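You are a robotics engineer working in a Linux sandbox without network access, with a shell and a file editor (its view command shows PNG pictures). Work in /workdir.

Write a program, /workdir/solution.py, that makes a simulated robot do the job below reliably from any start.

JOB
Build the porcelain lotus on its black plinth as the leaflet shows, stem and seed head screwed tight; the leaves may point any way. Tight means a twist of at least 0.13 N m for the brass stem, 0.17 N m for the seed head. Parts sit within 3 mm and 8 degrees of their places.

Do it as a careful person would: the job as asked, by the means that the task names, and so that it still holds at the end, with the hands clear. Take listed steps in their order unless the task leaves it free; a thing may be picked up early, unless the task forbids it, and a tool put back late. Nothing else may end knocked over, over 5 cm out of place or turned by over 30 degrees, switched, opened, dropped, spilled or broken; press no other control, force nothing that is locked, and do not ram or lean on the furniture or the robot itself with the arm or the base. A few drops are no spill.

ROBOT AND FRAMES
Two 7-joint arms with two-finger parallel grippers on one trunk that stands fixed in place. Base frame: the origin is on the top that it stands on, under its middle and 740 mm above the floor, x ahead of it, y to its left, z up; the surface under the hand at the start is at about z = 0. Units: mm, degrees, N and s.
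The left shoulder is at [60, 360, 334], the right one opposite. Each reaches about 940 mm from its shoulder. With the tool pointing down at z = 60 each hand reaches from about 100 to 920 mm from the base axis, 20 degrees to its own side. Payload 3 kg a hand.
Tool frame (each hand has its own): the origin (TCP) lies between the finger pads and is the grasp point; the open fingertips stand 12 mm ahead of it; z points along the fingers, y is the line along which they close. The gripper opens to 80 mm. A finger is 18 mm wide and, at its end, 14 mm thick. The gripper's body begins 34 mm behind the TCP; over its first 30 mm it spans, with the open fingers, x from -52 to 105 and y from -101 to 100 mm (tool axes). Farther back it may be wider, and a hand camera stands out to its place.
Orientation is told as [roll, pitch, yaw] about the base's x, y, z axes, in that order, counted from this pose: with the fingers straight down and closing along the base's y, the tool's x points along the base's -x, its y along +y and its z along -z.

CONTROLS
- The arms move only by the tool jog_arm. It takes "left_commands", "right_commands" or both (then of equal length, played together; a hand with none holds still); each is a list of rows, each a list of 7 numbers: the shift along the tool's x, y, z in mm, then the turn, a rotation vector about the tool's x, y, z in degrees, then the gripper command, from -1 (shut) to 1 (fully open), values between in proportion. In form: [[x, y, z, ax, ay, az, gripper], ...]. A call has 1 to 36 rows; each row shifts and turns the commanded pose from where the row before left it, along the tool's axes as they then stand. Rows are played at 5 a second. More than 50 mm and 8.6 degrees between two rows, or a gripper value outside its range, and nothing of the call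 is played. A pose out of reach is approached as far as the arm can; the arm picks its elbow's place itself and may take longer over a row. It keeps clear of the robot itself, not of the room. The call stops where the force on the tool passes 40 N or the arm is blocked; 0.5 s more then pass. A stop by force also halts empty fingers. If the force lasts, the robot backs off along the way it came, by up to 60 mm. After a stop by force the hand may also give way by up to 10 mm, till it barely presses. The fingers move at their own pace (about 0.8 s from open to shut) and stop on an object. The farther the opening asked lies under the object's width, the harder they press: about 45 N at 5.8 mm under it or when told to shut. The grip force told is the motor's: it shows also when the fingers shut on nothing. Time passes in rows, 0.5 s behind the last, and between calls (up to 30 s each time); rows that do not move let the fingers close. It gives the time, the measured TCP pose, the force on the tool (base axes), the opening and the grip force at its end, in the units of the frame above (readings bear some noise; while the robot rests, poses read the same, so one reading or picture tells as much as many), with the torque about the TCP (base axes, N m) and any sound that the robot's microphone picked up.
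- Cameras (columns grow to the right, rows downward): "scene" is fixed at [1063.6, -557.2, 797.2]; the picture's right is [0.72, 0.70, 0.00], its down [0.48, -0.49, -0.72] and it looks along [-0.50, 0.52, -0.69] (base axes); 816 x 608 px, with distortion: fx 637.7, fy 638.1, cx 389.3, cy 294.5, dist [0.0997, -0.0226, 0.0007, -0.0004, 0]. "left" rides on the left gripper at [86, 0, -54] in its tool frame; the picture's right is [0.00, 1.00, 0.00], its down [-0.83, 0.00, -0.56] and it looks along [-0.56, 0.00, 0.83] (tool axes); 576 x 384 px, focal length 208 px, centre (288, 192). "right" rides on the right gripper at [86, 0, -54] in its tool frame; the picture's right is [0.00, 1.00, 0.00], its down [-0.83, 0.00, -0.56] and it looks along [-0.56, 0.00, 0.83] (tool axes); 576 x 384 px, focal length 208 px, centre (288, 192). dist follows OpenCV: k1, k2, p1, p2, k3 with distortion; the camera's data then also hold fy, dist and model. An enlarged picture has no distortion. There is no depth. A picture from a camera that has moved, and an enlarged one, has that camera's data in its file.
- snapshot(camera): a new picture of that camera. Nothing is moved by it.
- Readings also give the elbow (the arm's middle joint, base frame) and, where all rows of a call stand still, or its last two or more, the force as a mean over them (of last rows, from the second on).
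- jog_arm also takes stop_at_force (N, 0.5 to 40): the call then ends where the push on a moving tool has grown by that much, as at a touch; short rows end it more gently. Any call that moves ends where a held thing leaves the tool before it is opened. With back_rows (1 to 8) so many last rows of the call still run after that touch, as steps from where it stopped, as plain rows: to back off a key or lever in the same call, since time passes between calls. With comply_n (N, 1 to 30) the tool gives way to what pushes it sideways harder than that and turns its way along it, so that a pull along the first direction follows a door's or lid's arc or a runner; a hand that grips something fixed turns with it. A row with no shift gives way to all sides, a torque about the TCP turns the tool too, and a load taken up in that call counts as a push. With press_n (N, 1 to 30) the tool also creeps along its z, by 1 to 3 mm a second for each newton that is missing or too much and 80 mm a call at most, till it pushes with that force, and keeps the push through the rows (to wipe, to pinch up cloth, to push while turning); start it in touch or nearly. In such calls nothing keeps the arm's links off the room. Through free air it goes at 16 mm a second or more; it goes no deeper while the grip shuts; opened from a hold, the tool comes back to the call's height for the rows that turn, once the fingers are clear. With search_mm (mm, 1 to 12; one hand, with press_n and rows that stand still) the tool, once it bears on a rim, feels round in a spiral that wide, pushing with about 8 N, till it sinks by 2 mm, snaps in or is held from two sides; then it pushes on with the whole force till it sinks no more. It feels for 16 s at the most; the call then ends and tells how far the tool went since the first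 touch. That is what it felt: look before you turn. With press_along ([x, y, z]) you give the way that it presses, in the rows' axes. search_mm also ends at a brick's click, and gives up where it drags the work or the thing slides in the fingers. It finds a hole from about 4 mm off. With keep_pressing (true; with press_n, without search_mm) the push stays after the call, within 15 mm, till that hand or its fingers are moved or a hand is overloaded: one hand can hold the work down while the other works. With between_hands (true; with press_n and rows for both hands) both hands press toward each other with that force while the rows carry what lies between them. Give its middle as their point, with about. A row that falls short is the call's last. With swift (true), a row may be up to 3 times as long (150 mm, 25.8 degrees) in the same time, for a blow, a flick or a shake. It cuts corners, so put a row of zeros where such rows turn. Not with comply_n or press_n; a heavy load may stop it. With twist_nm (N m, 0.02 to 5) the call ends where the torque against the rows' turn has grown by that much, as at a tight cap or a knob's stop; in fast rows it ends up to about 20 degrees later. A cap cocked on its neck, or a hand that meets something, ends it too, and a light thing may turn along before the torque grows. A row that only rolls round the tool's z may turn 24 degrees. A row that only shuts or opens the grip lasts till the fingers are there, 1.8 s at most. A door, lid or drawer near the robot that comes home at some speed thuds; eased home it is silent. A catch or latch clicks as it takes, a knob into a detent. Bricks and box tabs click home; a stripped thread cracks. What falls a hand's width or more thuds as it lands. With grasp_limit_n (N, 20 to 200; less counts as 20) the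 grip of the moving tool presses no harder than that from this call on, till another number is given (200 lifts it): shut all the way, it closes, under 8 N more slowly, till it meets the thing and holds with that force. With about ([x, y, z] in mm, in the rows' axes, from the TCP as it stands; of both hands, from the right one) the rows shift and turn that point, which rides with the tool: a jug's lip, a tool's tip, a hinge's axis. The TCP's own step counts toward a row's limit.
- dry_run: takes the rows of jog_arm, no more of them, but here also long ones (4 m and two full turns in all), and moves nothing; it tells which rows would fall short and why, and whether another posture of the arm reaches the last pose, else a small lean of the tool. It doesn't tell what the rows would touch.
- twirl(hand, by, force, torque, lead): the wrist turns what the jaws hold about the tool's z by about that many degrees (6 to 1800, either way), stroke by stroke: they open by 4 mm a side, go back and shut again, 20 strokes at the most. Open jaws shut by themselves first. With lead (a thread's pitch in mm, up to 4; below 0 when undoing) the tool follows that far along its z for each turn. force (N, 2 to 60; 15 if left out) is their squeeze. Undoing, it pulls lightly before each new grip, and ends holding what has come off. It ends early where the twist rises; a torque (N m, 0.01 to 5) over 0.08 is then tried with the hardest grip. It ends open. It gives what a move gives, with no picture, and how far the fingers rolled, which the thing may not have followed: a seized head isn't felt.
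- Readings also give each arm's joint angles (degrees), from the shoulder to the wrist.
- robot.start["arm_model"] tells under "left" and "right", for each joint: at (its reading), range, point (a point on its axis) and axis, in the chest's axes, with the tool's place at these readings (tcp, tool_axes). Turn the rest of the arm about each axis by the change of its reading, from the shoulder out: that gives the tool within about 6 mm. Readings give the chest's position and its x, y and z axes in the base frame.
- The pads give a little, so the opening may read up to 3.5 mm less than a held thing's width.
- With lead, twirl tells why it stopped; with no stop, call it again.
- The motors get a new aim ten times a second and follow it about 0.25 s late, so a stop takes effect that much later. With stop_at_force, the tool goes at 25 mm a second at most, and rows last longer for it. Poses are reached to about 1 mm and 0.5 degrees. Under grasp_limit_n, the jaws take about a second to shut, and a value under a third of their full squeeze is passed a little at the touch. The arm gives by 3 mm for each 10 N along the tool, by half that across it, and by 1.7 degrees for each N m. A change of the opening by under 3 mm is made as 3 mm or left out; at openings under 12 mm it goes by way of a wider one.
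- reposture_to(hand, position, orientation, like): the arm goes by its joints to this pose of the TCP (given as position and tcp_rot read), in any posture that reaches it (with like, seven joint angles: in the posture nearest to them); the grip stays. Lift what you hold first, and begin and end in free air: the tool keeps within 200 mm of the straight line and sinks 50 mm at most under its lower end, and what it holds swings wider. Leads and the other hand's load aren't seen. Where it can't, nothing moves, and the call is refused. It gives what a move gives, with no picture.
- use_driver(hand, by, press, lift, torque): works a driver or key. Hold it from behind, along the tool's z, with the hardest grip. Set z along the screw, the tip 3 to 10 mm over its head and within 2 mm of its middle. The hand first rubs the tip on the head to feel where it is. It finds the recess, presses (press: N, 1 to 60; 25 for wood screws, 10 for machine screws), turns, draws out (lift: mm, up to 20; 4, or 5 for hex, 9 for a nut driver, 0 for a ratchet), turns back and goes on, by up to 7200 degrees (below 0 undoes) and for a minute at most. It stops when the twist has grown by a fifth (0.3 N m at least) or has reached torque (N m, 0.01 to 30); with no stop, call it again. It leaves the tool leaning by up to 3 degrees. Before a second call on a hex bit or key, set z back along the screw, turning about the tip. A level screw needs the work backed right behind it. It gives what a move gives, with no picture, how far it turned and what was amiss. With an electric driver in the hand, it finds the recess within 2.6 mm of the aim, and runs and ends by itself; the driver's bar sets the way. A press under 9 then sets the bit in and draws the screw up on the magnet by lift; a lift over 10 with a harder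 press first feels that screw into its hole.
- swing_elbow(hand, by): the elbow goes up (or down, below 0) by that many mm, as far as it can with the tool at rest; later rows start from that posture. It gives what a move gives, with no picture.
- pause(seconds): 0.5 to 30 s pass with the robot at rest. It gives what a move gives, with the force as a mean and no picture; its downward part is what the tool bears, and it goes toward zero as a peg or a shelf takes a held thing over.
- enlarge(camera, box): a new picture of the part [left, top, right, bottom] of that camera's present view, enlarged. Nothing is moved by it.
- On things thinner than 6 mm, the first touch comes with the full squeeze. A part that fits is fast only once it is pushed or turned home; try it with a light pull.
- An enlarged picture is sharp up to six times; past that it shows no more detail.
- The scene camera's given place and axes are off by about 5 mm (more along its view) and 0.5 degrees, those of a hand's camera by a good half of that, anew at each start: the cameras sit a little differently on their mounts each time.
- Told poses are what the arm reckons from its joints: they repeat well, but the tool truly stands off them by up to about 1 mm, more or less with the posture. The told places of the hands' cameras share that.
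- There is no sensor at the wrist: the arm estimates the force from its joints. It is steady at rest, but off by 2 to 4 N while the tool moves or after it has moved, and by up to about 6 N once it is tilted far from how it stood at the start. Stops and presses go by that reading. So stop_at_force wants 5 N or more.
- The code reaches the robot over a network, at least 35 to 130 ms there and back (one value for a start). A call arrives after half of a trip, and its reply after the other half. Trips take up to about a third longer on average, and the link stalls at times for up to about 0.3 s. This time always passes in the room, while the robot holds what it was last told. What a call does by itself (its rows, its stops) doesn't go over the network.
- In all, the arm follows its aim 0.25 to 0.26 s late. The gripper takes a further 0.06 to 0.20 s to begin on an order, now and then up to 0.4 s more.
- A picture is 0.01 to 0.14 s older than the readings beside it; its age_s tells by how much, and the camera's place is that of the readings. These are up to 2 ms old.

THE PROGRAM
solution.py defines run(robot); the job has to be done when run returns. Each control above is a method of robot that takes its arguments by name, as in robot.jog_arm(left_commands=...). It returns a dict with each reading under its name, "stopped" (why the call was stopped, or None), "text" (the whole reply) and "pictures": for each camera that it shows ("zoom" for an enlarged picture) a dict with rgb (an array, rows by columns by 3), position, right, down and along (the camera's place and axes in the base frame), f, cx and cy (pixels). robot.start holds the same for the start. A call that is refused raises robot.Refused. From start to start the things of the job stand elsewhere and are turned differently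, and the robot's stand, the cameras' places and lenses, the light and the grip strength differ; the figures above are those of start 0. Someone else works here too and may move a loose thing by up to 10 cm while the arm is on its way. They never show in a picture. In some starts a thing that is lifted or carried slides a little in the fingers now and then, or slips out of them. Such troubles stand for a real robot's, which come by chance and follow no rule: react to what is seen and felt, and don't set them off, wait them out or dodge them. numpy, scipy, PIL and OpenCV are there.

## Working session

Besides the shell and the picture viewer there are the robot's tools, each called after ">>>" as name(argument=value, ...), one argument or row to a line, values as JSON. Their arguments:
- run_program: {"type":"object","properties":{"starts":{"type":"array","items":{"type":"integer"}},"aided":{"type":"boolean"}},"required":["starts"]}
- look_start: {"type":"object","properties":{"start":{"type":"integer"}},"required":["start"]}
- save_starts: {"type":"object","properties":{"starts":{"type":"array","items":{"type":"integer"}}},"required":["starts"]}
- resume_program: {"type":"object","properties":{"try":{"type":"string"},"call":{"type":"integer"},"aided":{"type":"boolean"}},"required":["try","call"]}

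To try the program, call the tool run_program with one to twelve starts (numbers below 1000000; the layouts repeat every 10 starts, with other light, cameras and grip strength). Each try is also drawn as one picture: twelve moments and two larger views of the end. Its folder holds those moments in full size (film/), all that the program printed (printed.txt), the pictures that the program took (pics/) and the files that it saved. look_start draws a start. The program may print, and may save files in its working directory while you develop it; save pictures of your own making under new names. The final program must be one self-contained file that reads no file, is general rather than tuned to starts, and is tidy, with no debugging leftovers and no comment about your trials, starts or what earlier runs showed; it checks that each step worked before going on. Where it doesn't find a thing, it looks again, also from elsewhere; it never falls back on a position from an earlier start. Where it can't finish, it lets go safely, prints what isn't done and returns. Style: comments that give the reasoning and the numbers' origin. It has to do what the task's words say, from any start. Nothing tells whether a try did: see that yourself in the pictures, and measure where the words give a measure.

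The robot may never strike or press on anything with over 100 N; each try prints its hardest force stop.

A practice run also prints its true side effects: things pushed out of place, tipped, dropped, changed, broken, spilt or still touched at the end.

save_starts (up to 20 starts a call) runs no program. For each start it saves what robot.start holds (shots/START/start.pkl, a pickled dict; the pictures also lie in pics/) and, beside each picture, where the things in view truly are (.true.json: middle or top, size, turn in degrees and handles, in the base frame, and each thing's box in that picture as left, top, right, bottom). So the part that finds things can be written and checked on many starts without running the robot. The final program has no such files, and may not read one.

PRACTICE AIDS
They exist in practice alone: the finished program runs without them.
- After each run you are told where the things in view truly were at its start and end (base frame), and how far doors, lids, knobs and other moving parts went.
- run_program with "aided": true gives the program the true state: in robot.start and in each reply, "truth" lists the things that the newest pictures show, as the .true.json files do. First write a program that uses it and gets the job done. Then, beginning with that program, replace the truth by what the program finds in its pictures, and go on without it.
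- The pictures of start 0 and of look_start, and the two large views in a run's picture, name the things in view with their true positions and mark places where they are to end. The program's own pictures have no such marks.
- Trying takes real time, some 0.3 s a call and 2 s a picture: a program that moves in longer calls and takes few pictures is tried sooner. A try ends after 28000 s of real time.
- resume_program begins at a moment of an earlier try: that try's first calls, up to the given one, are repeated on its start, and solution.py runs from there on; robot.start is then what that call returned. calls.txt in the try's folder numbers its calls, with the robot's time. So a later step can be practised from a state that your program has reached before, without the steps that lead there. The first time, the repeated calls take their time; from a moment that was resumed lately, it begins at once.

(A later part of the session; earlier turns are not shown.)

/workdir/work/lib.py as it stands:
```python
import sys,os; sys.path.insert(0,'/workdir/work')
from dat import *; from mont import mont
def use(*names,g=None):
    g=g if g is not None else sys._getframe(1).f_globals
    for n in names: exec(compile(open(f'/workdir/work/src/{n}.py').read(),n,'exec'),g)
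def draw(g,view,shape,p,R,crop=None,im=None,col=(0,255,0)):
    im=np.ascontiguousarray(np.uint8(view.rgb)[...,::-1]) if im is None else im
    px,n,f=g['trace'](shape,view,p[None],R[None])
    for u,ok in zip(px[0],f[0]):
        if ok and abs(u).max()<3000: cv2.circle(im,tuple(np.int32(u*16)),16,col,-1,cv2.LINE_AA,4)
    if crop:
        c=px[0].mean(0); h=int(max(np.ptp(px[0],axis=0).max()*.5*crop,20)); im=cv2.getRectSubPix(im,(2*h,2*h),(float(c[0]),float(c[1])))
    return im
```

```bash
cd /workdir/work; python - <<'E'
import cv2,numpy as np
fs=['246/pics/691','251/pics/710','249/pics/694']
ims=[cv2.imread(f'/workdir/runs/041_start{f}_zoom.png') for f in fs]
print([i.shape for i in ims])
ims=[cv2.resize(i,(600,400)) for i in ims]
cv2.imwrite('a.png',np.hstack(ims))
E
awk '{print $3, $4}' ../runs/041_start249/calls.txt | sort | uniq -c | sort -rn | head; sed -n 1,140p ../runs/041_start249/calls.txt | tr '\n' ';'; echo; sed -n 540,642p ../runs/041_start249/calls.txt | tr '\n' ';'; cat ../runs/041_start249/printed.txt
```

```text
[(384, 576, 3), (384, 576, 3), (384, 576, 3)]
    473 s jog_arm
    133 s enlarge
     24 s snapshot
     12 s dry_run
1 1.6 s jog_arm;2 2.0 s enlarge;3 3.6 s jog_arm;4 4.1 s enlarge;5 4.7 s snapshot;6 5.2 s snapshot;7 5.7 s enlarge;8 9.8 s jog_arm;9 10.3 s enlarge;10 11.7 s jog_arm;11 12.1 s enlarge;12 13.8 s dry_run;13 15.0 s jog_arm;14 16.1 s jog_arm;15 16.6 s enlarge;16 17.4 s jog_arm;17 19.2 s jog_arm;18 20.0 s jog_arm;19 20.7 s jog_arm;20 21.5 s jog_arm;21 22.6 s jog_arm;22 23.6 s jog_arm;23 24.8 s jog_arm;24 27.3 s jog_arm;25 27.8 s enlarge;26 28.3 s enlarge;27 29.4 s jog_arm;28 30.1 s jog_arm;29 31.6 s jog_arm;30 32.6 s jog_arm;31 33.1 s enlarge;32 33.9 s jog_arm;33 35.2 s jog_arm;34 37.1 s jog_arm;35 38.6 s jog_arm;36 39.5 s jog_arm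;37 40.5 s jog_arm;38 43.7 s jog_arm;39 44.1 s enlarge;40 46.1 s jog_arm;41 48.4 s jog_arm;42 50.1 s jog_arm;43 56.9 s jog_arm;44 60.4 s jog_arm;45 60.9 s enlarge;46 61.7 s jog_arm;47 63.9 s jog_arm;48 64.3 s enlarge;49 66.5 s jog_arm;50 67.0 s enlarge;51 67.8 s jog_arm;52 68.5 s jog_arm;53 69.3 s jog_arm;54 70.5 s jog_arm;55 73.2 s jog_arm;56 74.2 s jog_arm;57 76.9 s jog_arm;58 77.4 s enlarge;59 78.2 s jog_arm;60 79.0 s jog_arm;61 79.7 s jog_arm;62 80.9 s jog_arm;63 83.7 s jog_arm;64 84.6 s jog_arm;65 87.5 s jog_arm;66 88.0 s enlarge;67 88.8 s jog_arm;68 89.8 s jog_arm;69 92.5 s jog_arm;70 93.5 s jog_arm;71 96.2 s jog_arm;72 96.7 s enlarge;73 97.5 s jog_arm;74 98.2 s jog_arm;75 99.4 s jog_arm;76 102.2 s jog_arm;77 103.3 s jog_arm;78 106.1 s jog_arm;79 106.5 s enlarge;80 107.3 s jog_arm;81 108.1 s jog_arm;82 108.9 s jog_arm;83 109.8 s jog_arm;84 112.9 s jog_arm;85 113.8 s jog_arm;86 116.6 s jog_arm;87 117.1 s enlarge;88 117.9 s jog_arm;89 118.6 s jog_arm;90 119.6 s jog_arm;91 122.5 s jog_arm;92 123.5 s jog_arm;93 126.3 s jog_arm;94 126.7 s enlarge;95 127.9 s jog_arm;96 135.7 s jog_arm;97 138.1 s jog_arm;98 140.3 s jog_arm;99 141.1 s jog_arm;100 141.8 s jog_arm;101 142.6 s jog_arm;102 143.8 s jog_arm;103 145.1 s jog_arm;104 146.1 s jog_arm;105 147.2 s jog_arm;106 148.0 s jog_arm;107 148.8 s jog_arm;108 149.7 s jog_arm;109 151.1 s jog_arm;110 152.2 s jog_arm;111 153.6 s jog_arm;112 154.4 s jog_arm;113 155.1 s jog_arm;114 156.3 s jog_arm;115 157.7 s jog_arm;116 159.0 s jog_arm;117 161.9 s jog_arm;118 162.7 s jog_arm;119 163.4 s jog_arm;120 164.4 s jog_arm;121 165.4 s jog_arm;122 167.3 s jog_arm;123 170.4 s jog_arm;124 174.0 s jog_arm;125 174.5 s enlarge;126 176.2 s jog_arm;127 176.7 s snapshot;128 177.2 s snapshot;129 177.7 s enlarge;130 179.1 s jog_arm;131 179.6 s enlarge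;132 181.0 s jog_arm;133 181.4 s enlarge;134 182.8 s dry_run;135 185.3 s jog_arm;136 187.7 s jog_arm;137 188.2 s enlarge;138 189.0 s jog_arm;139 190.8 s jog_arm;140 191.6 s jog_arm;
540 690.6 s jog_arm;541 693.4 s jog_arm;542 694.3 s jog_arm;543 697.1 s jog_arm;544 697.5 s enlarge;545 698.5 s jog_arm;546 699.2 s jog_arm;547 700.0 s jog_arm;548 701.0 s jog_arm;549 703.7 s jog_arm;550 705.1 s jog_arm;551 707.9 s jog_arm;552 708.3 s enlarge;553 709.2 s jog_arm;554 710.0 s jog_arm;555 711.0 s jog_arm;556 713.7 s jog_arm;557 714.7 s jog_arm;558 717.5 s jog_arm;559 717.9 s enlarge;560 718.8 s jog_arm;561 719.6 s jog_arm;562 720.3 s jog_arm;563 721.5 s jog_arm;564 724.3 s jog_arm;565 725.2 s jog_arm;566 728.0 s jog_arm;567 728.5 s enlarge;568 729.4 s jog_arm;569 730.1 s jog_arm;570 730.9 s jog_arm;571 732.1 s jog_arm;572 734.8 s jog_arm;573 735.8 s jog_arm;574 738.5 s jog_arm;575 739.0 s enlarge;576 739.9 s jog_arm;577 740.7 s jog_arm;578 741.6 s jog_arm;579 744.4 s jog_arm;580 745.4 s jog_arm;581 748.1 s jog_arm;582 748.6 s enlarge;583 749.5 s jog_arm;584 750.2 s jog_arm;585 751.1 s jog_arm;586 752.3 s jog_arm;587 755.1 s jog_arm;588 756.2 s jog_arm;589 759.0 s jog_arm;590 759.5 s enlarge;591 760.3 s jog_arm;592 761.3 s jog_arm;593 764.0 s jog_arm;594 765.0 s jog_arm;595 767.8 s jog_arm;596 768.2 s enlarge;597 769.1 s jog_arm;598 770.1 s jog_arm;599 772.9 s jog_arm;600 774.0 s jog_arm;601 776.8 s jog_arm;602 777.2 s enlarge;603 778.1 s jog_arm;604 779.1 s jog_arm;605 780.0 s jog_arm;606 781.2 s jog_arm;607 782.2 s jog_arm;608 782.6 s enlarge;609 783.5 s jog_arm;610 784.3 s jog_arm;611 785.0 s jog_arm;612 786.0 s jog_arm;613 787.0 s jog_arm;614 788.1 s jog_arm;615 789.1 s jog_arm;616 789.5 s enlarge;617 790.4 s jog_arm;618 791.2 s jog_arm;619 792.0 s jog_arm;620 793.1 s jog_arm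;621 794.1 s jog_arm;622 795.0 s jog_arm;623 796.0 s jog_arm;624 796.5 s enlarge;625 797.4 s jog_arm;626 798.2 s jog_arm;627 798.9 s jog_arm;628 800.1 s jog_arm;629 801.0 s jog_arm;630 802.0 s jog_arm;631 803.0 s jog_arm;632 803.4 s enlarge;633 804.5 s jog_arm;634 805.3 s jog_arm;635 806.1 s jog_arm;636 807.0 s jog_arm;637 808.1 s jog_arm;638 809.9 s jog_arm;639 813.3 s jog_arm;640 815.8 s jog_arm;641 816.2 s enlarge;642 818.8 s jog_arm;the left hand did not get through: stopped in row 2 (right hand): the force on the tool passed its limit at 40 N (the readings are from after the stop); the commanded pose is now the measured one
```

View /workdir/work/a.png

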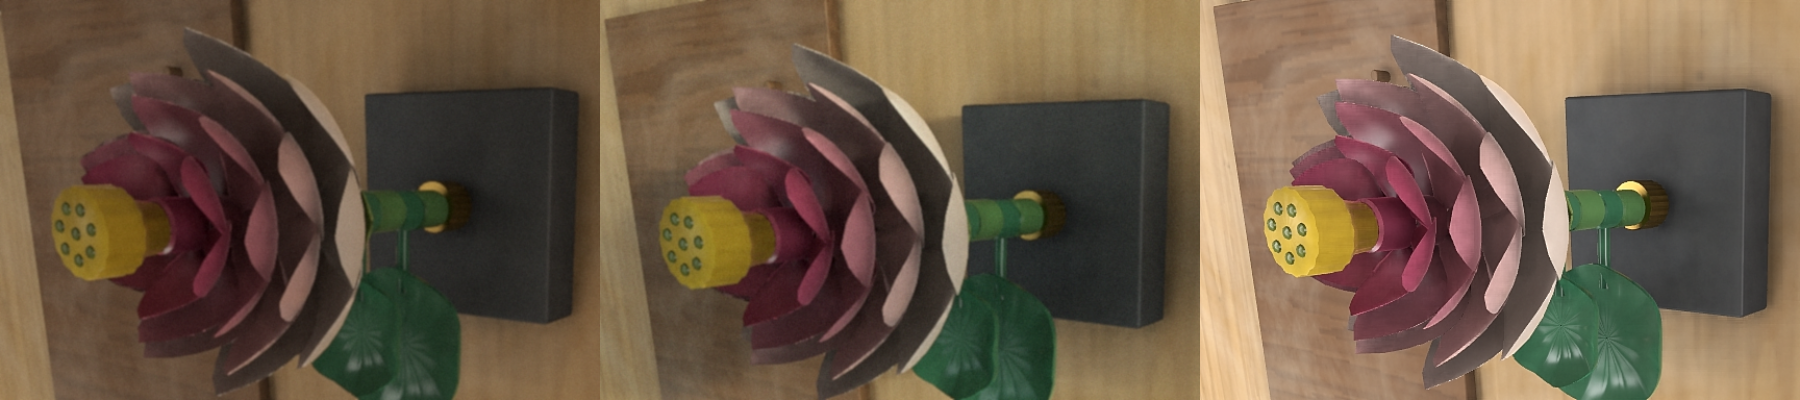

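```bash
cd /workdir/work; sed -n 470,545p ../runs/041_start249/calls.txt | tr '\n' ';'; echo; ls ../runs/041_start249/pics/*.png | awk -F/ '{print $NF}' | tr '\n' ' '; echo; ls ../runs/041_start246/pics/*.png | awk -F/ '{print $NF}' | tr '\n' ' '; echo;  ls ../runs/041_start251/pics/*.png | awk -F/ '{print $NF}' | tr '\n' ' '
```

```text
470 595.6 s jog_arm;471 596.8 s jog_arm;472 599.3 s jog_arm;473 599.8 s enlarge;474 601.6 s jog_arm;475 602.1 s snapshot;476 602.5 s snapshot;477 603.1 s enlarge;478 605.7 s jog_arm;479 606.1 s enlarge;480 608.2 s jog_arm;481 608.7 s enlarge;482 611.3 s dry_run;483 612.5 s jog_arm;484 614.8 s jog_arm;485 615.3 s enlarge;486 616.2 s jog_arm;487 618.2 s jog_arm;488 619.7 s jog_arm;489 620.5 s jog_arm;490 621.3 s jog_arm;491 622.4 s jog_arm;492 623.4 s jog_arm;493 625.2 s jog_arm;494 627.5 s jog_arm;495 627.9 s enlarge;496 628.4 s enlarge;497 629.6 s jog_arm;498 630.0 s enlarge;499 631.0 s jog_arm;500 631.8 s jog_arm;501 632.5 s jog_arm;502 633.7 s jog_arm;503 635.7 s jog_arm;504 636.6 s jog_arm;505 637.6 s jog_arm;506 639.4 s jog_arm;507 639.8 s enlarge;508 643.1 s jog_arm;509 643.7 s enlarge;510 645.7 s jog_arm;511 648.0 s jog_arm;512 649.8 s jog_arm;513 650.6 s jog_arm;514 651.4 s jog_arm;515 652.4 s jog_arm;516 653.3 s jog_arm;517 655.1 s jog_arm;518 658.2 s jog_arm;519 661.2 s jog_arm;520 663.5 s jog_arm;521 663.9 s enlarge;522 665.8 s jog_arm;523 666.2 s enlarge;524 669.6 s jog_arm;525 670.1 s enlarge;526 672.1 s jog_arm;527 674.4 s jog_arm;528 676.2 s jog_arm;529 678.4 s jog_arm;530 680.3 s jog_arm;531 680.7 s enlarge;532 681.6 s jog_arm;533 683.8 s jog_arm;534 684.3 s enlarge;535 686.5 s jog_arm;536 687.0 s enlarge;537 687.9 s jog_arm;538 688.7 s jog_arm;539 689.4 s jog_arm;540 690.6 s jog_arm;541 693.4 s jog_arm;542 694.3 s jog_arm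;543 697.1 s jog_arm;544 697.5 s enlarge;545 698.5 s jog_arm;
000_left.png 000_right.png 000_scene.png 002_zoom.png 004_zoom.png 005_right.png 006_left.png 008_zoom.png 010_zoom.png 013_zoom.png 018_zoom.png 030_zoom.png 031_zoom.png 037_zoom.png 047_zoom.png 055_zoom.png 059_zoom.png 061_zoom.png 071_zoom.png 080_zoom.png 088_zoom.png 096_zoom.png 106_zoom.png 114_zoom.png 150_zoom.png 152_right.png 153_left.png 154_zoom.png 156_zoom.png 158_zoom.png 163_zoom.png 174_zoom.png 175_zoom.png 177_zoom.png 187_zoom.png 189_right.png 190_left.png 191_zoom.png 193_zoom.png 196_zoom.png 200_zoom.png 210_zoom.png 211_zoom.png 213_zoom.png 221_zoom.png 223_right.png 225_left.png 226_zoom.png 228_zoom.png 230_zoom.png 234_zoom.png 243_zoom.png 244_zoom.png 246_zoom.png 256_zoom.png 258_right.png 259_left.png 260_zoom.png 262_zoom.png 264_zoom.png 269_zoom.png 278_zoom.png 279_zoom.png 282_zoom.png 291_zoom.png 293_right.png 294_left.png 295_zoom.png 298_zoom.png 300_zoom.png 304_zoom.png 314_zoom.png 315_zoom.png 317_zoom.png 326_zoom.png 329_right.png 330_left.png 331_zoom.png 333_zoom.png 335_zoom.png 339_zoom.png 349_zoom.png 350_zoom.png 352_zoom.png 361_zoom.png 363_right.png 364_left.png 365_zoom.png 367_zoom.png 369_zoom.png 372_zoom.png 376_zoom.png 390_zoom.png 391_zoom.png 393_zoom.png 402_zoom.png 404_right.png 405_left.png 406_zoom.png 408_zoom.png 411_zoom.png 413_zoom.png 417_zoom.png 430_zoom.png 431_zoom.png 434_zoom.png 443_zoom.png 445_right.png 446_left.png 447_zoom.png 449_zoom.png 451_zoom.png 453_zoom.png 458_zoom.png 471_zoom.png 472_zoom.png 474_zoom.png 484_zoom.png 486_right.png 487_left.png 488_zoom.png 490_zoom.png 492_zoom.png 494_zoom.png 498_zoom.png 509_zoom.png 510_zoom.png 512_zoom.png 520_zoom.png 522_right.png 523_left.png 524_zoom.png 526_zoom.png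 528_zoom.png 532_zoom.png 543_zoom.png 544_zoom.png 546_zoom.png 555_zoom.png 557_zoom.png 570_zoom.png 572_zoom.png 574_zoom.png 580_zoom.png 583_zoom.png 585_zoom.png 594_zoom.png 602_zoom.png 609_zoom.png 618_zoom.png 626_zoom.png 633_zoom.png 641_zoom.png 648_zoom.png 654_zoom.png 660_zoom.png 668_zoom.png 676_zoom.png 684_zoom.png 694_zoom.png 
000_left.png 000_right.png 000_scene.png 002_zoom.png 004_zoom.png 005_right.png 007_left.png 008_zoom.png 011_zoom.png 013_zoom.png 018_zoom.png 030_zoom.png 031_zoom.png 037_zoom.png 047_zoom.png 055_zoom.png 059_zoom.png 062_zoom.png 071_zoom.png 081_zoom.png 091_zoom.png 099_zoom.png 108_zoom.png 118_zoom.png 154_zoom.png 156_right.png 157_left.png 158_zoom.png 160_zoom.png 162_zoom.png 167_zoom.png 176_zoom.png 177_zoom.png 179_zoom.png 189_zoom.png 191_right.png 192_left.png 193_zoom.png 195_zoom.png 198_zoom.png 202_zoom.png 213_zoom.png 214_zoom.png 216_zoom.png 231_zoom.png 233_right.png 234_left.png 235_zoom.png 237_zoom.png 239_zoom.png 244_zoom.png 254_zoom.png 255_zoom.png 257_zoom.png 279_zoom.png 281_right.png 282_left.png 283_zoom.png 285_zoom.png 287_zoom.png 292_zoom.png 302_zoom.png 303_zoom.png 305_zoom.png 314_zoom.png 316_right.png 317_left.png 318_zoom.png 320_zoom.png 323_zoom.png 327_zoom.png 337_zoom.png 338_zoom.png 341_zoom.png 350_zoom.png 352_right.png 353_left.png 354_zoom.png 357_zoom.png 359_zoom.png 363_zoom.png 372_zoom.png 373_zoom.png 376_zoom.png 383_zoom.png 385_right.png 386_left.png 387_zoom.png 389_zoom.png 391_zoom.png 393_zoom.png 398_zoom.png 411_zoom.png 412_zoom.png 415_zoom.png 423_zoom.png 426_right.png 427_left.png 428_zoom.png 430_zoom.png 432_zoom.png 435_zoom.png 439_zoom.png 450_zoom.png 451_zoom.png 453_zoom.png 464_zoom.png 466_right.png 467_left.png 468_zoom.png 470_zoom.png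 472_zoom.png 474_zoom.png 479_zoom.png 492_zoom.png 493_zoom.png 495_zoom.png 504_zoom.png 507_right.png 508_left.png 509_zoom.png 511_zoom.png 513_zoom.png 515_zoom.png 519_zoom.png 527_zoom.png 528_zoom.png 530_zoom.png 537_zoom.png 539_right.png 540_left.png 541_zoom.png 543_zoom.png 545_zoom.png 549_zoom.png 557_zoom.png 558_zoom.png 561_zoom.png 570_zoom.png 572_zoom.png 578_zoom.png 581_zoom.png 583_zoom.png 590_zoom.png 598_zoom.png 606_zoom.png 613_zoom.png 620_zoom.png 628_zoom.png 636_zoom.png 645_zoom.png 651_zoom.png 659_zoom.png 667_zoom.png 675_zoom.png 682_zoom.png 691_zoom.png 
000_left.png 000_right.png 000_scene.png 002_zoom.png 004_zoom.png 005_right.png 006_left.png 008_zoom.png 010_zoom.png 013_zoom.png 018_zoom.png 028_zoom.png 029_zoom.png 035_zoom.png 045_zoom.png 053_zoom.png 057_zoom.png 059_zoom.png 067_zoom.png 076_zoom.png 086_zoom.png 096_zoom.png 106_zoom.png 115_zoom.png 149_zoom.png 151_right.png 152_left.png 153_zoom.png 155_zoom.png 158_zoom.png 162_zoom.png 171_zoom.png 172_zoom.png 175_zoom.png 184_zoom.png 186_right.png 187_left.png 188_zoom.png 190_zoom.png 192_zoom.png 197_zoom.png 208_zoom.png 209_zoom.png 211_zoom.png 219_zoom.png 221_right.png 222_left.png 223_zoom.png 225_zoom.png 227_zoom.png 231_zoom.png 242_zoom.png 243_zoom.png 245_zoom.png 255_zoom.png 258_right.png 259_left.png 260_zoom.png 262_zoom.png 264_zoom.png 268_zoom.png 282_zoom.png 285_zoom.png 288_right.png 289_left.png 290_zoom.png 292_zoom.png 294_zoom.png 298_zoom.png 309_zoom.png 310_zoom.png 312_zoom.png 322_zoom.png 324_right.png 325_left.png 326_zoom.png 328_zoom.png 330_zoom.png 335_zoom.png 345_zoom.png 346_zoom.png 348_zoom.png 358_zoom.png 360_right.png 361_left.png 362_zoom.png 364_zoom.png 366_zoom.png 370_zoom.png 381_zoom.png 382_zoom.png 384_zoom.png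 394_zoom.png 396_right.png 397_left.png 398_zoom.png 400_zoom.png 402_zoom.png 404_zoom.png 408_zoom.png 422_zoom.png 423_zoom.png 425_zoom.png 432_zoom.png 434_right.png 435_left.png 436_zoom.png 438_zoom.png 441_zoom.png 443_zoom.png 447_zoom.png 460_zoom.png 461_zoom.png 464_zoom.png 473_zoom.png 475_right.png 476_left.png 477_zoom.png 479_zoom.png 481_zoom.png 483_zoom.png 488_zoom.png 501_zoom.png 502_zoom.png 504_zoom.png 514_zoom.png 516_right.png 517_left.png 518_zoom.png 520_zoom.png 522_zoom.png 524_zoom.png 528_zoom.png 538_zoom.png 539_zoom.png 541_zoom.png 550_zoom.png 552_right.png 553_left.png 554_zoom.png 556_zoom.png 558_zoom.png 562_zoom.png 571_zoom.png 572_zoom.png 574_zoom.png 584_zoom.png 586_zoom.png 592_zoom.png 595_zoom.png 597_zoom.png 606_zoom.png 613_zoom.png 620_zoom.png 628_zoom.png 637_zoom.png 645_zoom.png 653_zoom.png 662_zoom.png 670_zoom.png 678_zoom.png 684_zoom.png 692_zoom.png 700_zoom.png 710_zoom.png 
```

```bash
cd /workdir/work; python - <<'E'
import cv2,numpy as np
fs=['246/pics/350','251/pics/358','249/pics/557','249/pics/570','249/pics/572','249/pics/574']
ims=[cv2.imread(f'/workdir/runs/041_start{f}_zoom.png') for f in fs]
ims=[cv2.putText(cv2.resize(i,(540,360)),f,(4,16),0,0.6,(0,255,255),1) for i,f in zip(ims,fs)]
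cv2.imwrite('a.png',np.vstack([np.hstack(ims[:3]),np.hstack(ims[3:])]))
E
```

```text
(no output)
```

View /workdir/work/a.png

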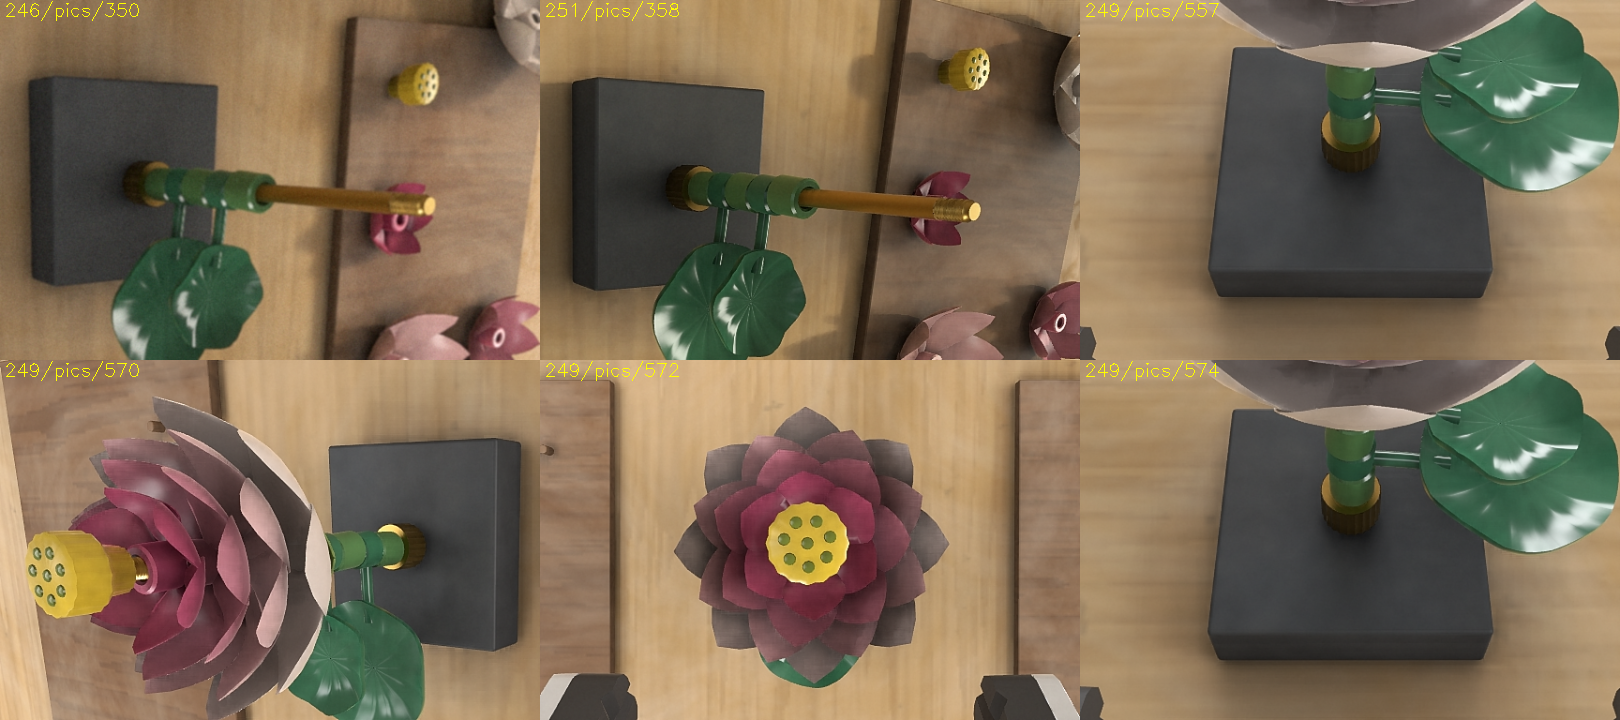

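```bash
cd /workdir/work; ls x_* 2>/dev/null; cat build.sh; cat t_tight.py | head -40
```

```text
#!/bin/sh
cd /workdir/work/src
if [ "$1" = final ]; then cat motion.py vision.py parts.py hand.py job.py > ../../solution.py
else cat motion.py vision.py parts.py hand.py job.py dev.py $1 > ../../solution.py; fi
python3 -m py_compile ../../solution.py && wc -l ../../solution.py
import sys,glob,json
from lib import *
use('motion','vision','parts','hand')
from PIL import Image
run,st=sys.argv[1:3]
fs=sorted(glob.glob(f'../runs/{run}_start{st}/pics/*zoom.png'))[-int(sys.argv[3]):-1]
ims=[]
for f in fs:
    pic=json.load(open(f[:-4]+'.json')); pic['rgb']=np.array(Image.open(f).convert('RGB'))
    v=View(pic,np.zeros(6))
    c=v.onto(np.array(pic['rgb'].shape[1::-1])/2,215)*[1,1,0]+201*UP
    places=c+grid(steps(12,1),steps(12,1),[0])[:,None]
    k=SEED_HEAD
    pl,ax=best_pose(k.shape[::2],[v],places,spins(k.period,4),1.2)
    p=Part(k,*refine(k.shape,[v],pl,ax,np.eye(3),UP))
    print(f[-12:],p.place.round(1),round(p.yaw%k.period,1),round(p.score([v]),2))
    ims.append(cv2.resize(pic['rgb'][...,::-1],(432,288)))
while len(ims)%3: ims.append(0*ims[0])
cv2.imwrite('a.png',np.vstack([np.hstack(ims[i:i+3]) for i in range(0,len(ims),3)]))
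```

```bash
cd /workdir/work; cmp ../solution.py final_v14.py && echo same
cat > ../solution.py <<'E'
def run(robot):
    row = [[0, 0, 0, 0, 0, 0, -1]] * 8
    r = robot.jog_arm(left_commands=row, right_commands=row)
    print('grip', r['left_grasp_force'], r['right_grasp_force'])
E
```

```text
same
```

>>> resume_program(
  try="041_start240",
  call=1,
)

```text
start 240: the program ran to its end; ended at 5 s after 1 calls; force stops 0; side effects: none; picture: runs/042_start240/film.png
truly, at the start (base frame, mm): lotus plinth middle [470.0, -10.0, 21.0], turned 90.0 degrees; stem bead middle [699.0, -288.0, 9.0], turned -77.0 degrees; large lotus leaf middle [611.0, -338.0, 17.0], turned -93.0 degrees; stem bead middle [488.0, -414.0, 19.0], turned -119.0 degrees; small lotus leaf middle [515.0, -329.0, 17.0], turned -87.0 degrees; stem bead middle [495.0, -228.0, 19.0], turned 89.0 degrees; sepal ring middle [395.0, -416.0, 16.0], turned -170.0 degrees; widest petal ring middle [371.0, 353.0, 32.0], turned -42.0 degrees; wide petal ring middle [620.0, 231.0, 30.0], turned 99.0 degrees; narrow petal ring middle [590.0, 387.0, 26.0], turned 85.0 degrees; smallest petal ring middle [500.0, 213.0, 22.0], turned 89.0 degrees; brass stem middle [400.0, -236.0, 101.0], turned 179.0 degrees; seed head middle [405.0, 214.0, 23.0], turned 179.0 degrees; stem board middle [498.0, -308.0, 10.0], turned 89.0 degrees; petal board middle [521.0, 287.0, 5.0], turned 89.0 degrees
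truly, at the end (base frame, mm): lotus plinth middle [470.0, -10.0, 21.0], turned 90.0 degrees; stem bead middle [699.0, -288.0, 9.0], turned -77.0 degrees; large lotus leaf middle [611.0, -338.0, 17.0], turned -93.0 degrees; stem bead middle [488.0, -414.0, 19.0], turned -119.0 degrees; small lotus leaf middle [515.0, -329.0, 17.0], turned -87.0 degrees; stem bead middle [495.0, -228.0, 19.0], turned 89.0 degrees; sepal ring middle [395.0, -416.0, 16.0], turned -170.0 degrees; widest petal ring middle [371.0, 353.0, 32.0], turned -42.0 degrees; wide petal ring middle [620.0, 231.0, 30.0], turned 99.0 degrees; narrow petal ring middle [590.0, 387.0, 26.0], turned 85.0 degrees; smallest petal ring middle [500.0, 213.0, 22.0], turned 89.0 degrees; brass stem middle [400.0, -236.0, 101.0], turned 179.0 degrees; seed head middle [405.0, 214.0, 23.0], turned 179.0 degrees; petal board middle [521.0, 287.0, 5.0], turned 89.0 degrees; stem board middle [498.0, -308.0, 10.0], turned 89.0 degrees
grip 28.8 29.2
```

>>> resume_program(
  try="041_start241",
  call=1,
)

```text
start 241: the program ran to its end; ended at 4 s after 1 calls; force stops 0; side effects: none; picture: runs/043_start241/film.png
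truly, at the start (base frame, mm): lotus plinth middle [470.0, -10.0, 21.0], turned 90.0 degrees; stem bead middle [620.0, -220.0, 19.0], turned 90.0 degrees; large lotus leaf middle [609.0, -326.0, 17.0], turned -92.0 degrees; stem bead middle [432.0, -355.0, 19.0], turned 125.0 degrees; small lotus leaf middle [513.0, -320.0, 17.0], turned -86.0 degrees; stem bead middle [490.0, -220.0, 19.0], turned 90.0 degrees; sepal ring middle [382.0, -416.0, 16.0], turned 93.0 degrees; widest petal ring middle [397.0, 389.0, 32.0], turned 162.0 degrees; wide petal ring middle [611.0, 232.0, 30.0], turned 96.0 degrees; narrow petal ring middle [593.0, 393.0, 26.0], turned -163.0 degrees; smallest petal ring middle [490.0, 220.0, 22.0], turned 86.0 degrees; brass stem middle [395.0, -230.0, 101.0], turned 180.0 degrees; seed head middle [395.0, 226.0, 23.0], turned 176.0 degrees; petal board middle [515.0, 293.0, 5.0], turned 86.0 degrees; stem board middle [495.0, -300.0, 10.0], turned 90.0 degrees; lotus leaflet middle [169.0, 2.0, 133.0], turned 93.0 degrees
truly, at the end (base frame, mm): lotus plinth middle [470.0, -10.0, 21.0], turned 90.0 degrees; stem bead middle [620.0, -220.0, 19.0], turned 90.0 degrees; large lotus leaf middle [609.0, -326.0, 17.0], turned -92.0 degrees; stem bead middle [432.0, -355.0, 19.0], turned 125.0 degrees; small lotus leaf middle [513.0, -320.0, 17.0], turned -86.0 degrees; stem bead middle [490.0, -220.0, 19.0], turned 90.0 degrees; sepal ring middle [382.0, -416.0, 16.0], turned 93.0 degrees; widest petal ring middle [397.0, 389.0, 32.0], turned 162.0 degrees; wide petal ring middle [611.0, 232.0, 30.0], turned 96.0 degrees; narrow petal ring middle [593.0, 393.0, 26.0], turned -163.0 degrees; smallest petal ring middle [490.0, 220.0, 22.0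], turned 86.0 degrees; brass stem middle [395.0, -230.0, 101.0], turned 180.0 degrees; seed head middle [395.0, 226.0, 23.0], turned 176.0 degrees; petal board middle [515.0, 293.0, 5.0], turned 86.0 degrees; stem board middle [495.0, -300.0, 10.0], turned 90.0 degrees
grip 22.6 23.0
```

>>> resume_program(
  try="041_start242",
  call=1,
)

```text
start 242: the program ran to its end; ended at 5 s after 1 calls; force stops 0; side effects: none; picture: runs/044_start242/film.png
truly, at the start (base frame, mm): lotus plinth middle [470.0, 40.0, 21.0], turned 90.0 degrees; stem bead middle [620.0, -170.0, 19.0], turned 90.0 degrees; large lotus leaf middle [609.0, -276.0, 17.0], turned -92.0 degrees; stem bead middle [555.0, -170.0, 19.0], turned 90.0 degrees; small lotus leaf middle [513.0, -270.0, 17.0], turned -86.0 degrees; stem bead middle [490.0, -170.0, 19.0], turned 90.0 degrees; sepal ring middle [413.0, -347.0, 16.0], turned -122.0 degrees; widest petal ring middle [400.0, 386.0, 32.0], turned 79.0 degrees; wide petal ring middle [601.0, 289.0, 30.0], turned 99.0 degrees; narrow petal ring middle [631.0, 412.0, 26.0], turned -168.0 degrees; smallest petal ring middle [481.0, 271.0, 22.0], turned 89.0 degrees; brass stem middle [395.0, -180.0, 101.0], turned 180.0 degrees; seed head middle [386.0, 273.0, 23.0], turned 179.0 degrees; petal board middle [502.0, 346.0, 5.0], turned 89.0 degrees; stem board middle [495.0, -250.0, 10.0], turned 90.0 degrees
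truly, at the end (base frame, mm): lotus plinth middle [470.0, 40.0, 21.0], turned 90.0 degrees; stem bead middle [620.0, -170.0, 19.0], turned 90.0 degrees; large lotus leaf middle [609.0, -276.0, 17.0], turned -92.0 degrees; stem bead middle [555.0, -170.0, 19.0], turned 90.0 degrees; small lotus leaf middle [513.0, -270.0, 17.0], turned -86.0 degrees; stem bead middle [490.0, -170.0, 19.0], turned 90.0 degrees; sepal ring middle [413.0, -347.0, 16.0], turned -122.0 degrees; widest petal ring middle [400.0, 386.0, 32.0], turned 79.0 degrees; wide petal ring middle [601.0, 289.0, 30.0], turned 99.0 degrees; narrow petal ring middle [631.0, 412.0, 26.0], turned -168.0 degrees; smallest petal ring middle [481.0, 271.0, 22.0], turned 89.0 degrees; brass stem middle [395.0, -180.0, 101.0], turned 180.0 degrees; seed head middle [386.0, 273.0, 23.0], turned 179.0 degrees; petal board middle [502.0, 346.0, 5.0], turned 89.0 degrees; stem board middle [495.0, -250.0, 10.0], turned 90.0 degrees
grip 18.6 17.2
```

>>> resume_program(
  try="041_start243",
  call=1,
)

```text
start 243: the program ran to its end; ended at 4 s after 1 calls; force stops 0; side effects: none; picture: runs/045_start243/film.png
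truly, at the start (base frame, mm): lotus plinth middle [470.0, -10.0, 21.0], turned 90.0 degrees; stem bead middle [620.0, -220.0, 19.0], turned 90.0 degrees; large lotus leaf middle [608.0, -327.0, 17.0], turned -92.0 degrees; stem bead middle [587.0, -439.0, 9.0], turned 1.0 degrees; small lotus leaf middle [512.0, -321.0, 17.0], turned -86.0 degrees; stem bead middle [490.0, -220.0, 19.0], turned 90.0 degrees; sepal ring middle [408.0, -397.0, 16.0], turned -92.0 degrees; widest petal ring middle [380.0, 388.0, 32.0], turned -177.0 degrees; wide petal ring middle [595.0, 225.0, 30.0], turned 100.0 degrees; narrow petal ring middle [569.0, 432.0, 17.0], turned 72.0 degrees; smallest petal ring middle [475.0, 205.0, 22.0], turned 90.0 degrees; brass stem middle [395.0, -230.0, 101.0], turned 180.0 degrees; seed head middle [544.0, 342.0, 23.0], turned 116.0 degrees; stem board middle [495.0, -300.0, 10.0], turned 90.0 degrees; petal board middle [495.0, 280.0, 5.0], turned 90.0 degrees
truly, at the end (base frame, mm): lotus plinth middle [470.0, -10.0, 21.0], turned 90.0 degrees; stem bead middle [620.0, -220.0, 19.0], turned 90.0 degrees; large lotus leaf middle [608.0, -327.0, 17.0], turned -92.0 degrees; stem bead middle [587.0, -439.0, 9.0], turned 1.0 degrees; small lotus leaf middle [512.0, -321.0, 17.0], turned -86.0 degrees; stem bead middle [490.0, -220.0, 19.0], turned 90.0 degrees; sepal ring middle [408.0, -397.0, 16.0], turned -92.0 degrees; widest petal ring middle [380.0, 388.0, 32.0], turned -177.0 degrees; wide petal ring middle [595.0, 225.0, 30.0], turned 100.0 degrees; narrow petal ring middle [569.0, 432.0, 17.0], turned 72.0 degrees; smallest petal ring middle [475.0, 205.0, 22.0], turned 90.0 degrees; brass stem middle [395.0, -230.0, 101.0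], turned 180.0 degrees; seed head middle [544.0, 342.0, 23.0], turned 116.0 degrees; petal board middle [495.0, 280.0, 5.0], turned 90.0 degrees; stem board middle [495.0, -300.0, 10.0], turned 90.0 degrees
grip 26.6 27.2
```

>>> resume_program(
  try="041_start244",
  call=1,
)

```text
start 244: the program ran to its end; ended at 4 s after 1 calls; force stops 0; side effects: none; picture: runs/046_start244/film.png
truly, at the start (base frame, mm): lotus plinth middle [470.0, -10.0, 21.0], turned 90.0 degrees; stem bead middle [620.0, -220.0, 19.0], turned 90.0 degrees; large lotus leaf middle [609.0, -326.0, 17.0], turned -92.0 degrees; stem bead middle [555.0, -220.0, 19.0], turned 90.0 degrees; small lotus leaf middle [513.0, -320.0, 17.0], turned -86.0 degrees; stem bead middle [490.0, -220.0, 19.0], turned 90.0 degrees; sepal ring middle [425.0, -383.0, 16.0], turned -69.0 degrees; widest petal ring middle [400.0, 373.0, 32.0], turned -63.0 degrees; wide petal ring middle [615.0, 249.0, 30.0], turned 103.0 degrees; narrow petal ring middle [544.0, 456.0, 16.0], turned 98.0 degrees; smallest petal ring middle [496.0, 223.0, 22.0], turned 93.0 degrees; brass stem middle [395.0, -230.0, 101.0], turned 180.0 degrees; seed head middle [402.0, 219.0, 23.0], turned -177.0 degrees; petal board middle [513.0, 299.0, 5.0], turned 93.0 degrees; stem board middle [495.0, -300.0, 10.0], turned 90.0 degrees
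truly, at the end (base frame, mm): lotus plinth middle [470.0, -10.0, 21.0], turned 90.0 degrees; stem bead middle [620.0, -220.0, 19.0], turned 90.0 degrees; large lotus leaf middle [609.0, -326.0, 17.0], turned -92.0 degrees; stem bead middle [555.0, -220.0, 19.0], turned 90.0 degrees; small lotus leaf middle [513.0, -320.0, 17.0], turned -86.0 degrees; stem bead middle [490.0, -220.0, 19.0], turned 90.0 degrees; sepal ring middle [425.0, -383.0, 16.0], turned -69.0 degrees; widest petal ring middle [400.0, 373.0, 32.0], turned -63.0 degrees; wide petal ring middle [615.0, 249.0, 30.0], turned 103.0 degrees; narrow petal ring middle [544.0, 456.0, 16.0], turned 98.0 degrees; smallest petal ring middle [496.0, 223.0, 22.0], turned 93.0 degrees; brass stem middle [395.0, -230.0, 101.0], turned 180.0 degrees; seed head middle [402.0, 219.0, 23.0], turned -177.0 degrees; petal board middle [513.0, 299.0, 5.0], turned 93.0 degrees; stem board middle [495.0, -300.0, 10.0], turned 90.0 degrees
grip 29.2 28.5
```

>>> resume_program(
  try="041_start245",
  call=1,
)

```text
start 245: the program ran to its end; ended at 4 s after 1 calls; force stops 0; side effects: none; picture: runs/047_start245/film.png
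truly, at the start (base frame, mm): lotus plinth middle [470.0, -10.0, 21.0], turned 90.0 degrees; stem bead middle [620.0, -411.0, 19.0], turned -144.0 degrees; large lotus leaf middle [609.0, -326.0, 17.0], turned -92.0 degrees; stem bead middle [555.0, -220.0, 19.0], turned 90.0 degrees; small lotus leaf middle [513.0, -320.0, 17.0], turned -86.0 degrees; stem bead middle [490.0, -220.0, 19.0], turned 90.0 degrees; sepal ring middle [423.0, -416.0, 16.0], turned -57.0 degrees; widest petal ring middle [392.0, 345.0, 32.0], turned -157.0 degrees; wide petal ring middle [615.0, 238.0, 30.0], turned 101.0 degrees; narrow petal ring middle [598.0, 389.0, 26.0], turned 158.0 degrees; smallest petal ring middle [495.0, 217.0, 22.0], turned 91.0 degrees; brass stem middle [395.0, -230.0, 101.0], turned 180.0 degrees; seed head middle [400.0, 215.0, 23.0], turned -179.0 degrees; petal board middle [514.0, 292.0, 5.0], turned 91.0 degrees; stem board middle [495.0, -300.0, 10.0], turned 90.0 degrees
truly, at the end (base frame, mm): lotus plinth middle [470.0, -10.0, 21.0], turned 90.0 degrees; stem bead middle [620.0, -411.0, 19.0], turned -144.0 degrees; large lotus leaf middle [609.0, -326.0, 17.0], turned -92.0 degrees; stem bead middle [555.0, -220.0, 19.0], turned 90.0 degrees; small lotus leaf middle [513.0, -320.0, 17.0], turned -86.0 degrees; stem bead middle [490.0, -220.0, 19.0], turned 90.0 degrees; sepal ring middle [423.0, -416.0, 16.0], turned -57.0 degrees; widest petal ring middle [392.0, 345.0, 32.0], turned -157.0 degrees; wide petal ring middle [615.0, 238.0, 30.0], turned 101.0 degrees; narrow petal ring middle [598.0, 389.0, 26.0], turned 158.0 degrees; smallest petal ring middle [495.0, 217.0, 22.0], turned 91.0 degrees; brass stem middle [395.0, -230.0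, 101.0], turned 180.0 degrees; seed head middle [400.0, 215.0, 23.0], turned -179.0 degrees; petal board middle [514.0, 292.0, 5.0], turned 91.0 degrees; stem board middle [495.0, -300.0, 10.0], turned 90.0 degrees
grip 20.6 18.8
```

>>> resume_program(
  try="041_start246",
  call=1,
)

```text
start 246: the program ran to its end; ended at 5 s after 1 calls; force stops 0; side effects: none; picture: runs/048_start246/film.png
truly, at the start (base frame, mm): lotus plinth middle [470.0, 40.0, 21.0], turned 90.0 degrees; stem bead middle [620.0, -170.0, 19.0], turned 90.0 degrees; large lotus leaf middle [608.0, -277.0, 17.0], turned -92.0 degrees; stem bead middle [555.0, -170.0, 19.0], turned 90.0 degrees; small lotus leaf middle [512.0, -271.0, 17.0], turned -86.0 degrees; stem bead middle [490.0, -170.0, 19.0], turned 90.0 degrees; sepal ring middle [400.0, -350.0, 16.0], turned -57.0 degrees; widest petal ring middle [351.0, 420.0, 29.0], turned -151.0 degrees; wide petal ring middle [624.0, 299.0, 30.0], turned 101.0 degrees; narrow petal ring middle [617.0, 430.0, 26.0], turned 79.0 degrees; smallest petal ring middle [504.0, 277.0, 22.0], turned 91.0 degrees; brass stem middle [395.0, -180.0, 101.0], turned 180.0 degrees; seed head middle [409.0, 275.0, 23.0], turned -179.0 degrees; petal board middle [523.0, 352.0, 5.0], turned 91.0 degrees; stem board middle [495.0, -250.0, 10.0], turned 90.0 degrees
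truly, at the end (base frame, mm): lotus plinth middle [470.0, 40.0, 21.0], turned 90.0 degrees; stem bead middle [620.0, -170.0, 19.0], turned 90.0 degrees; large lotus leaf middle [608.0, -277.0, 17.0], turned -92.0 degrees; stem bead middle [555.0, -170.0, 19.0], turned 90.0 degrees; small lotus leaf middle [512.0, -271.0, 17.0], turned -86.0 degrees; stem bead middle [490.0, -170.0, 19.0], turned 90.0 degrees; sepal ring middle [400.0, -350.0, 16.0], turned -57.0 degrees; widest petal ring middle [351.0, 420.0, 29.0], turned -151.0 degrees; wide petal ring middle [624.0, 299.0, 30.0], turned 101.0 degrees; narrow petal ring middle [617.0, 430.0, 26.0], turned 79.0 degrees; smallest petal ring middle [504.0, 277.0, 22.0], turned 91.0 degrees; brass stem middle [395.0, -180.0, 101.0], turned 180.0 degrees; seed head middle [409.0, 275.0, 23.0], turned -179.0 degrees; petal board middle [523.0, 352.0, 5.0], turned 91.0 degrees; stem board middle [495.0, -250.0, 10.0], turned 90.0 degrees
grip 22.7 25.2
```

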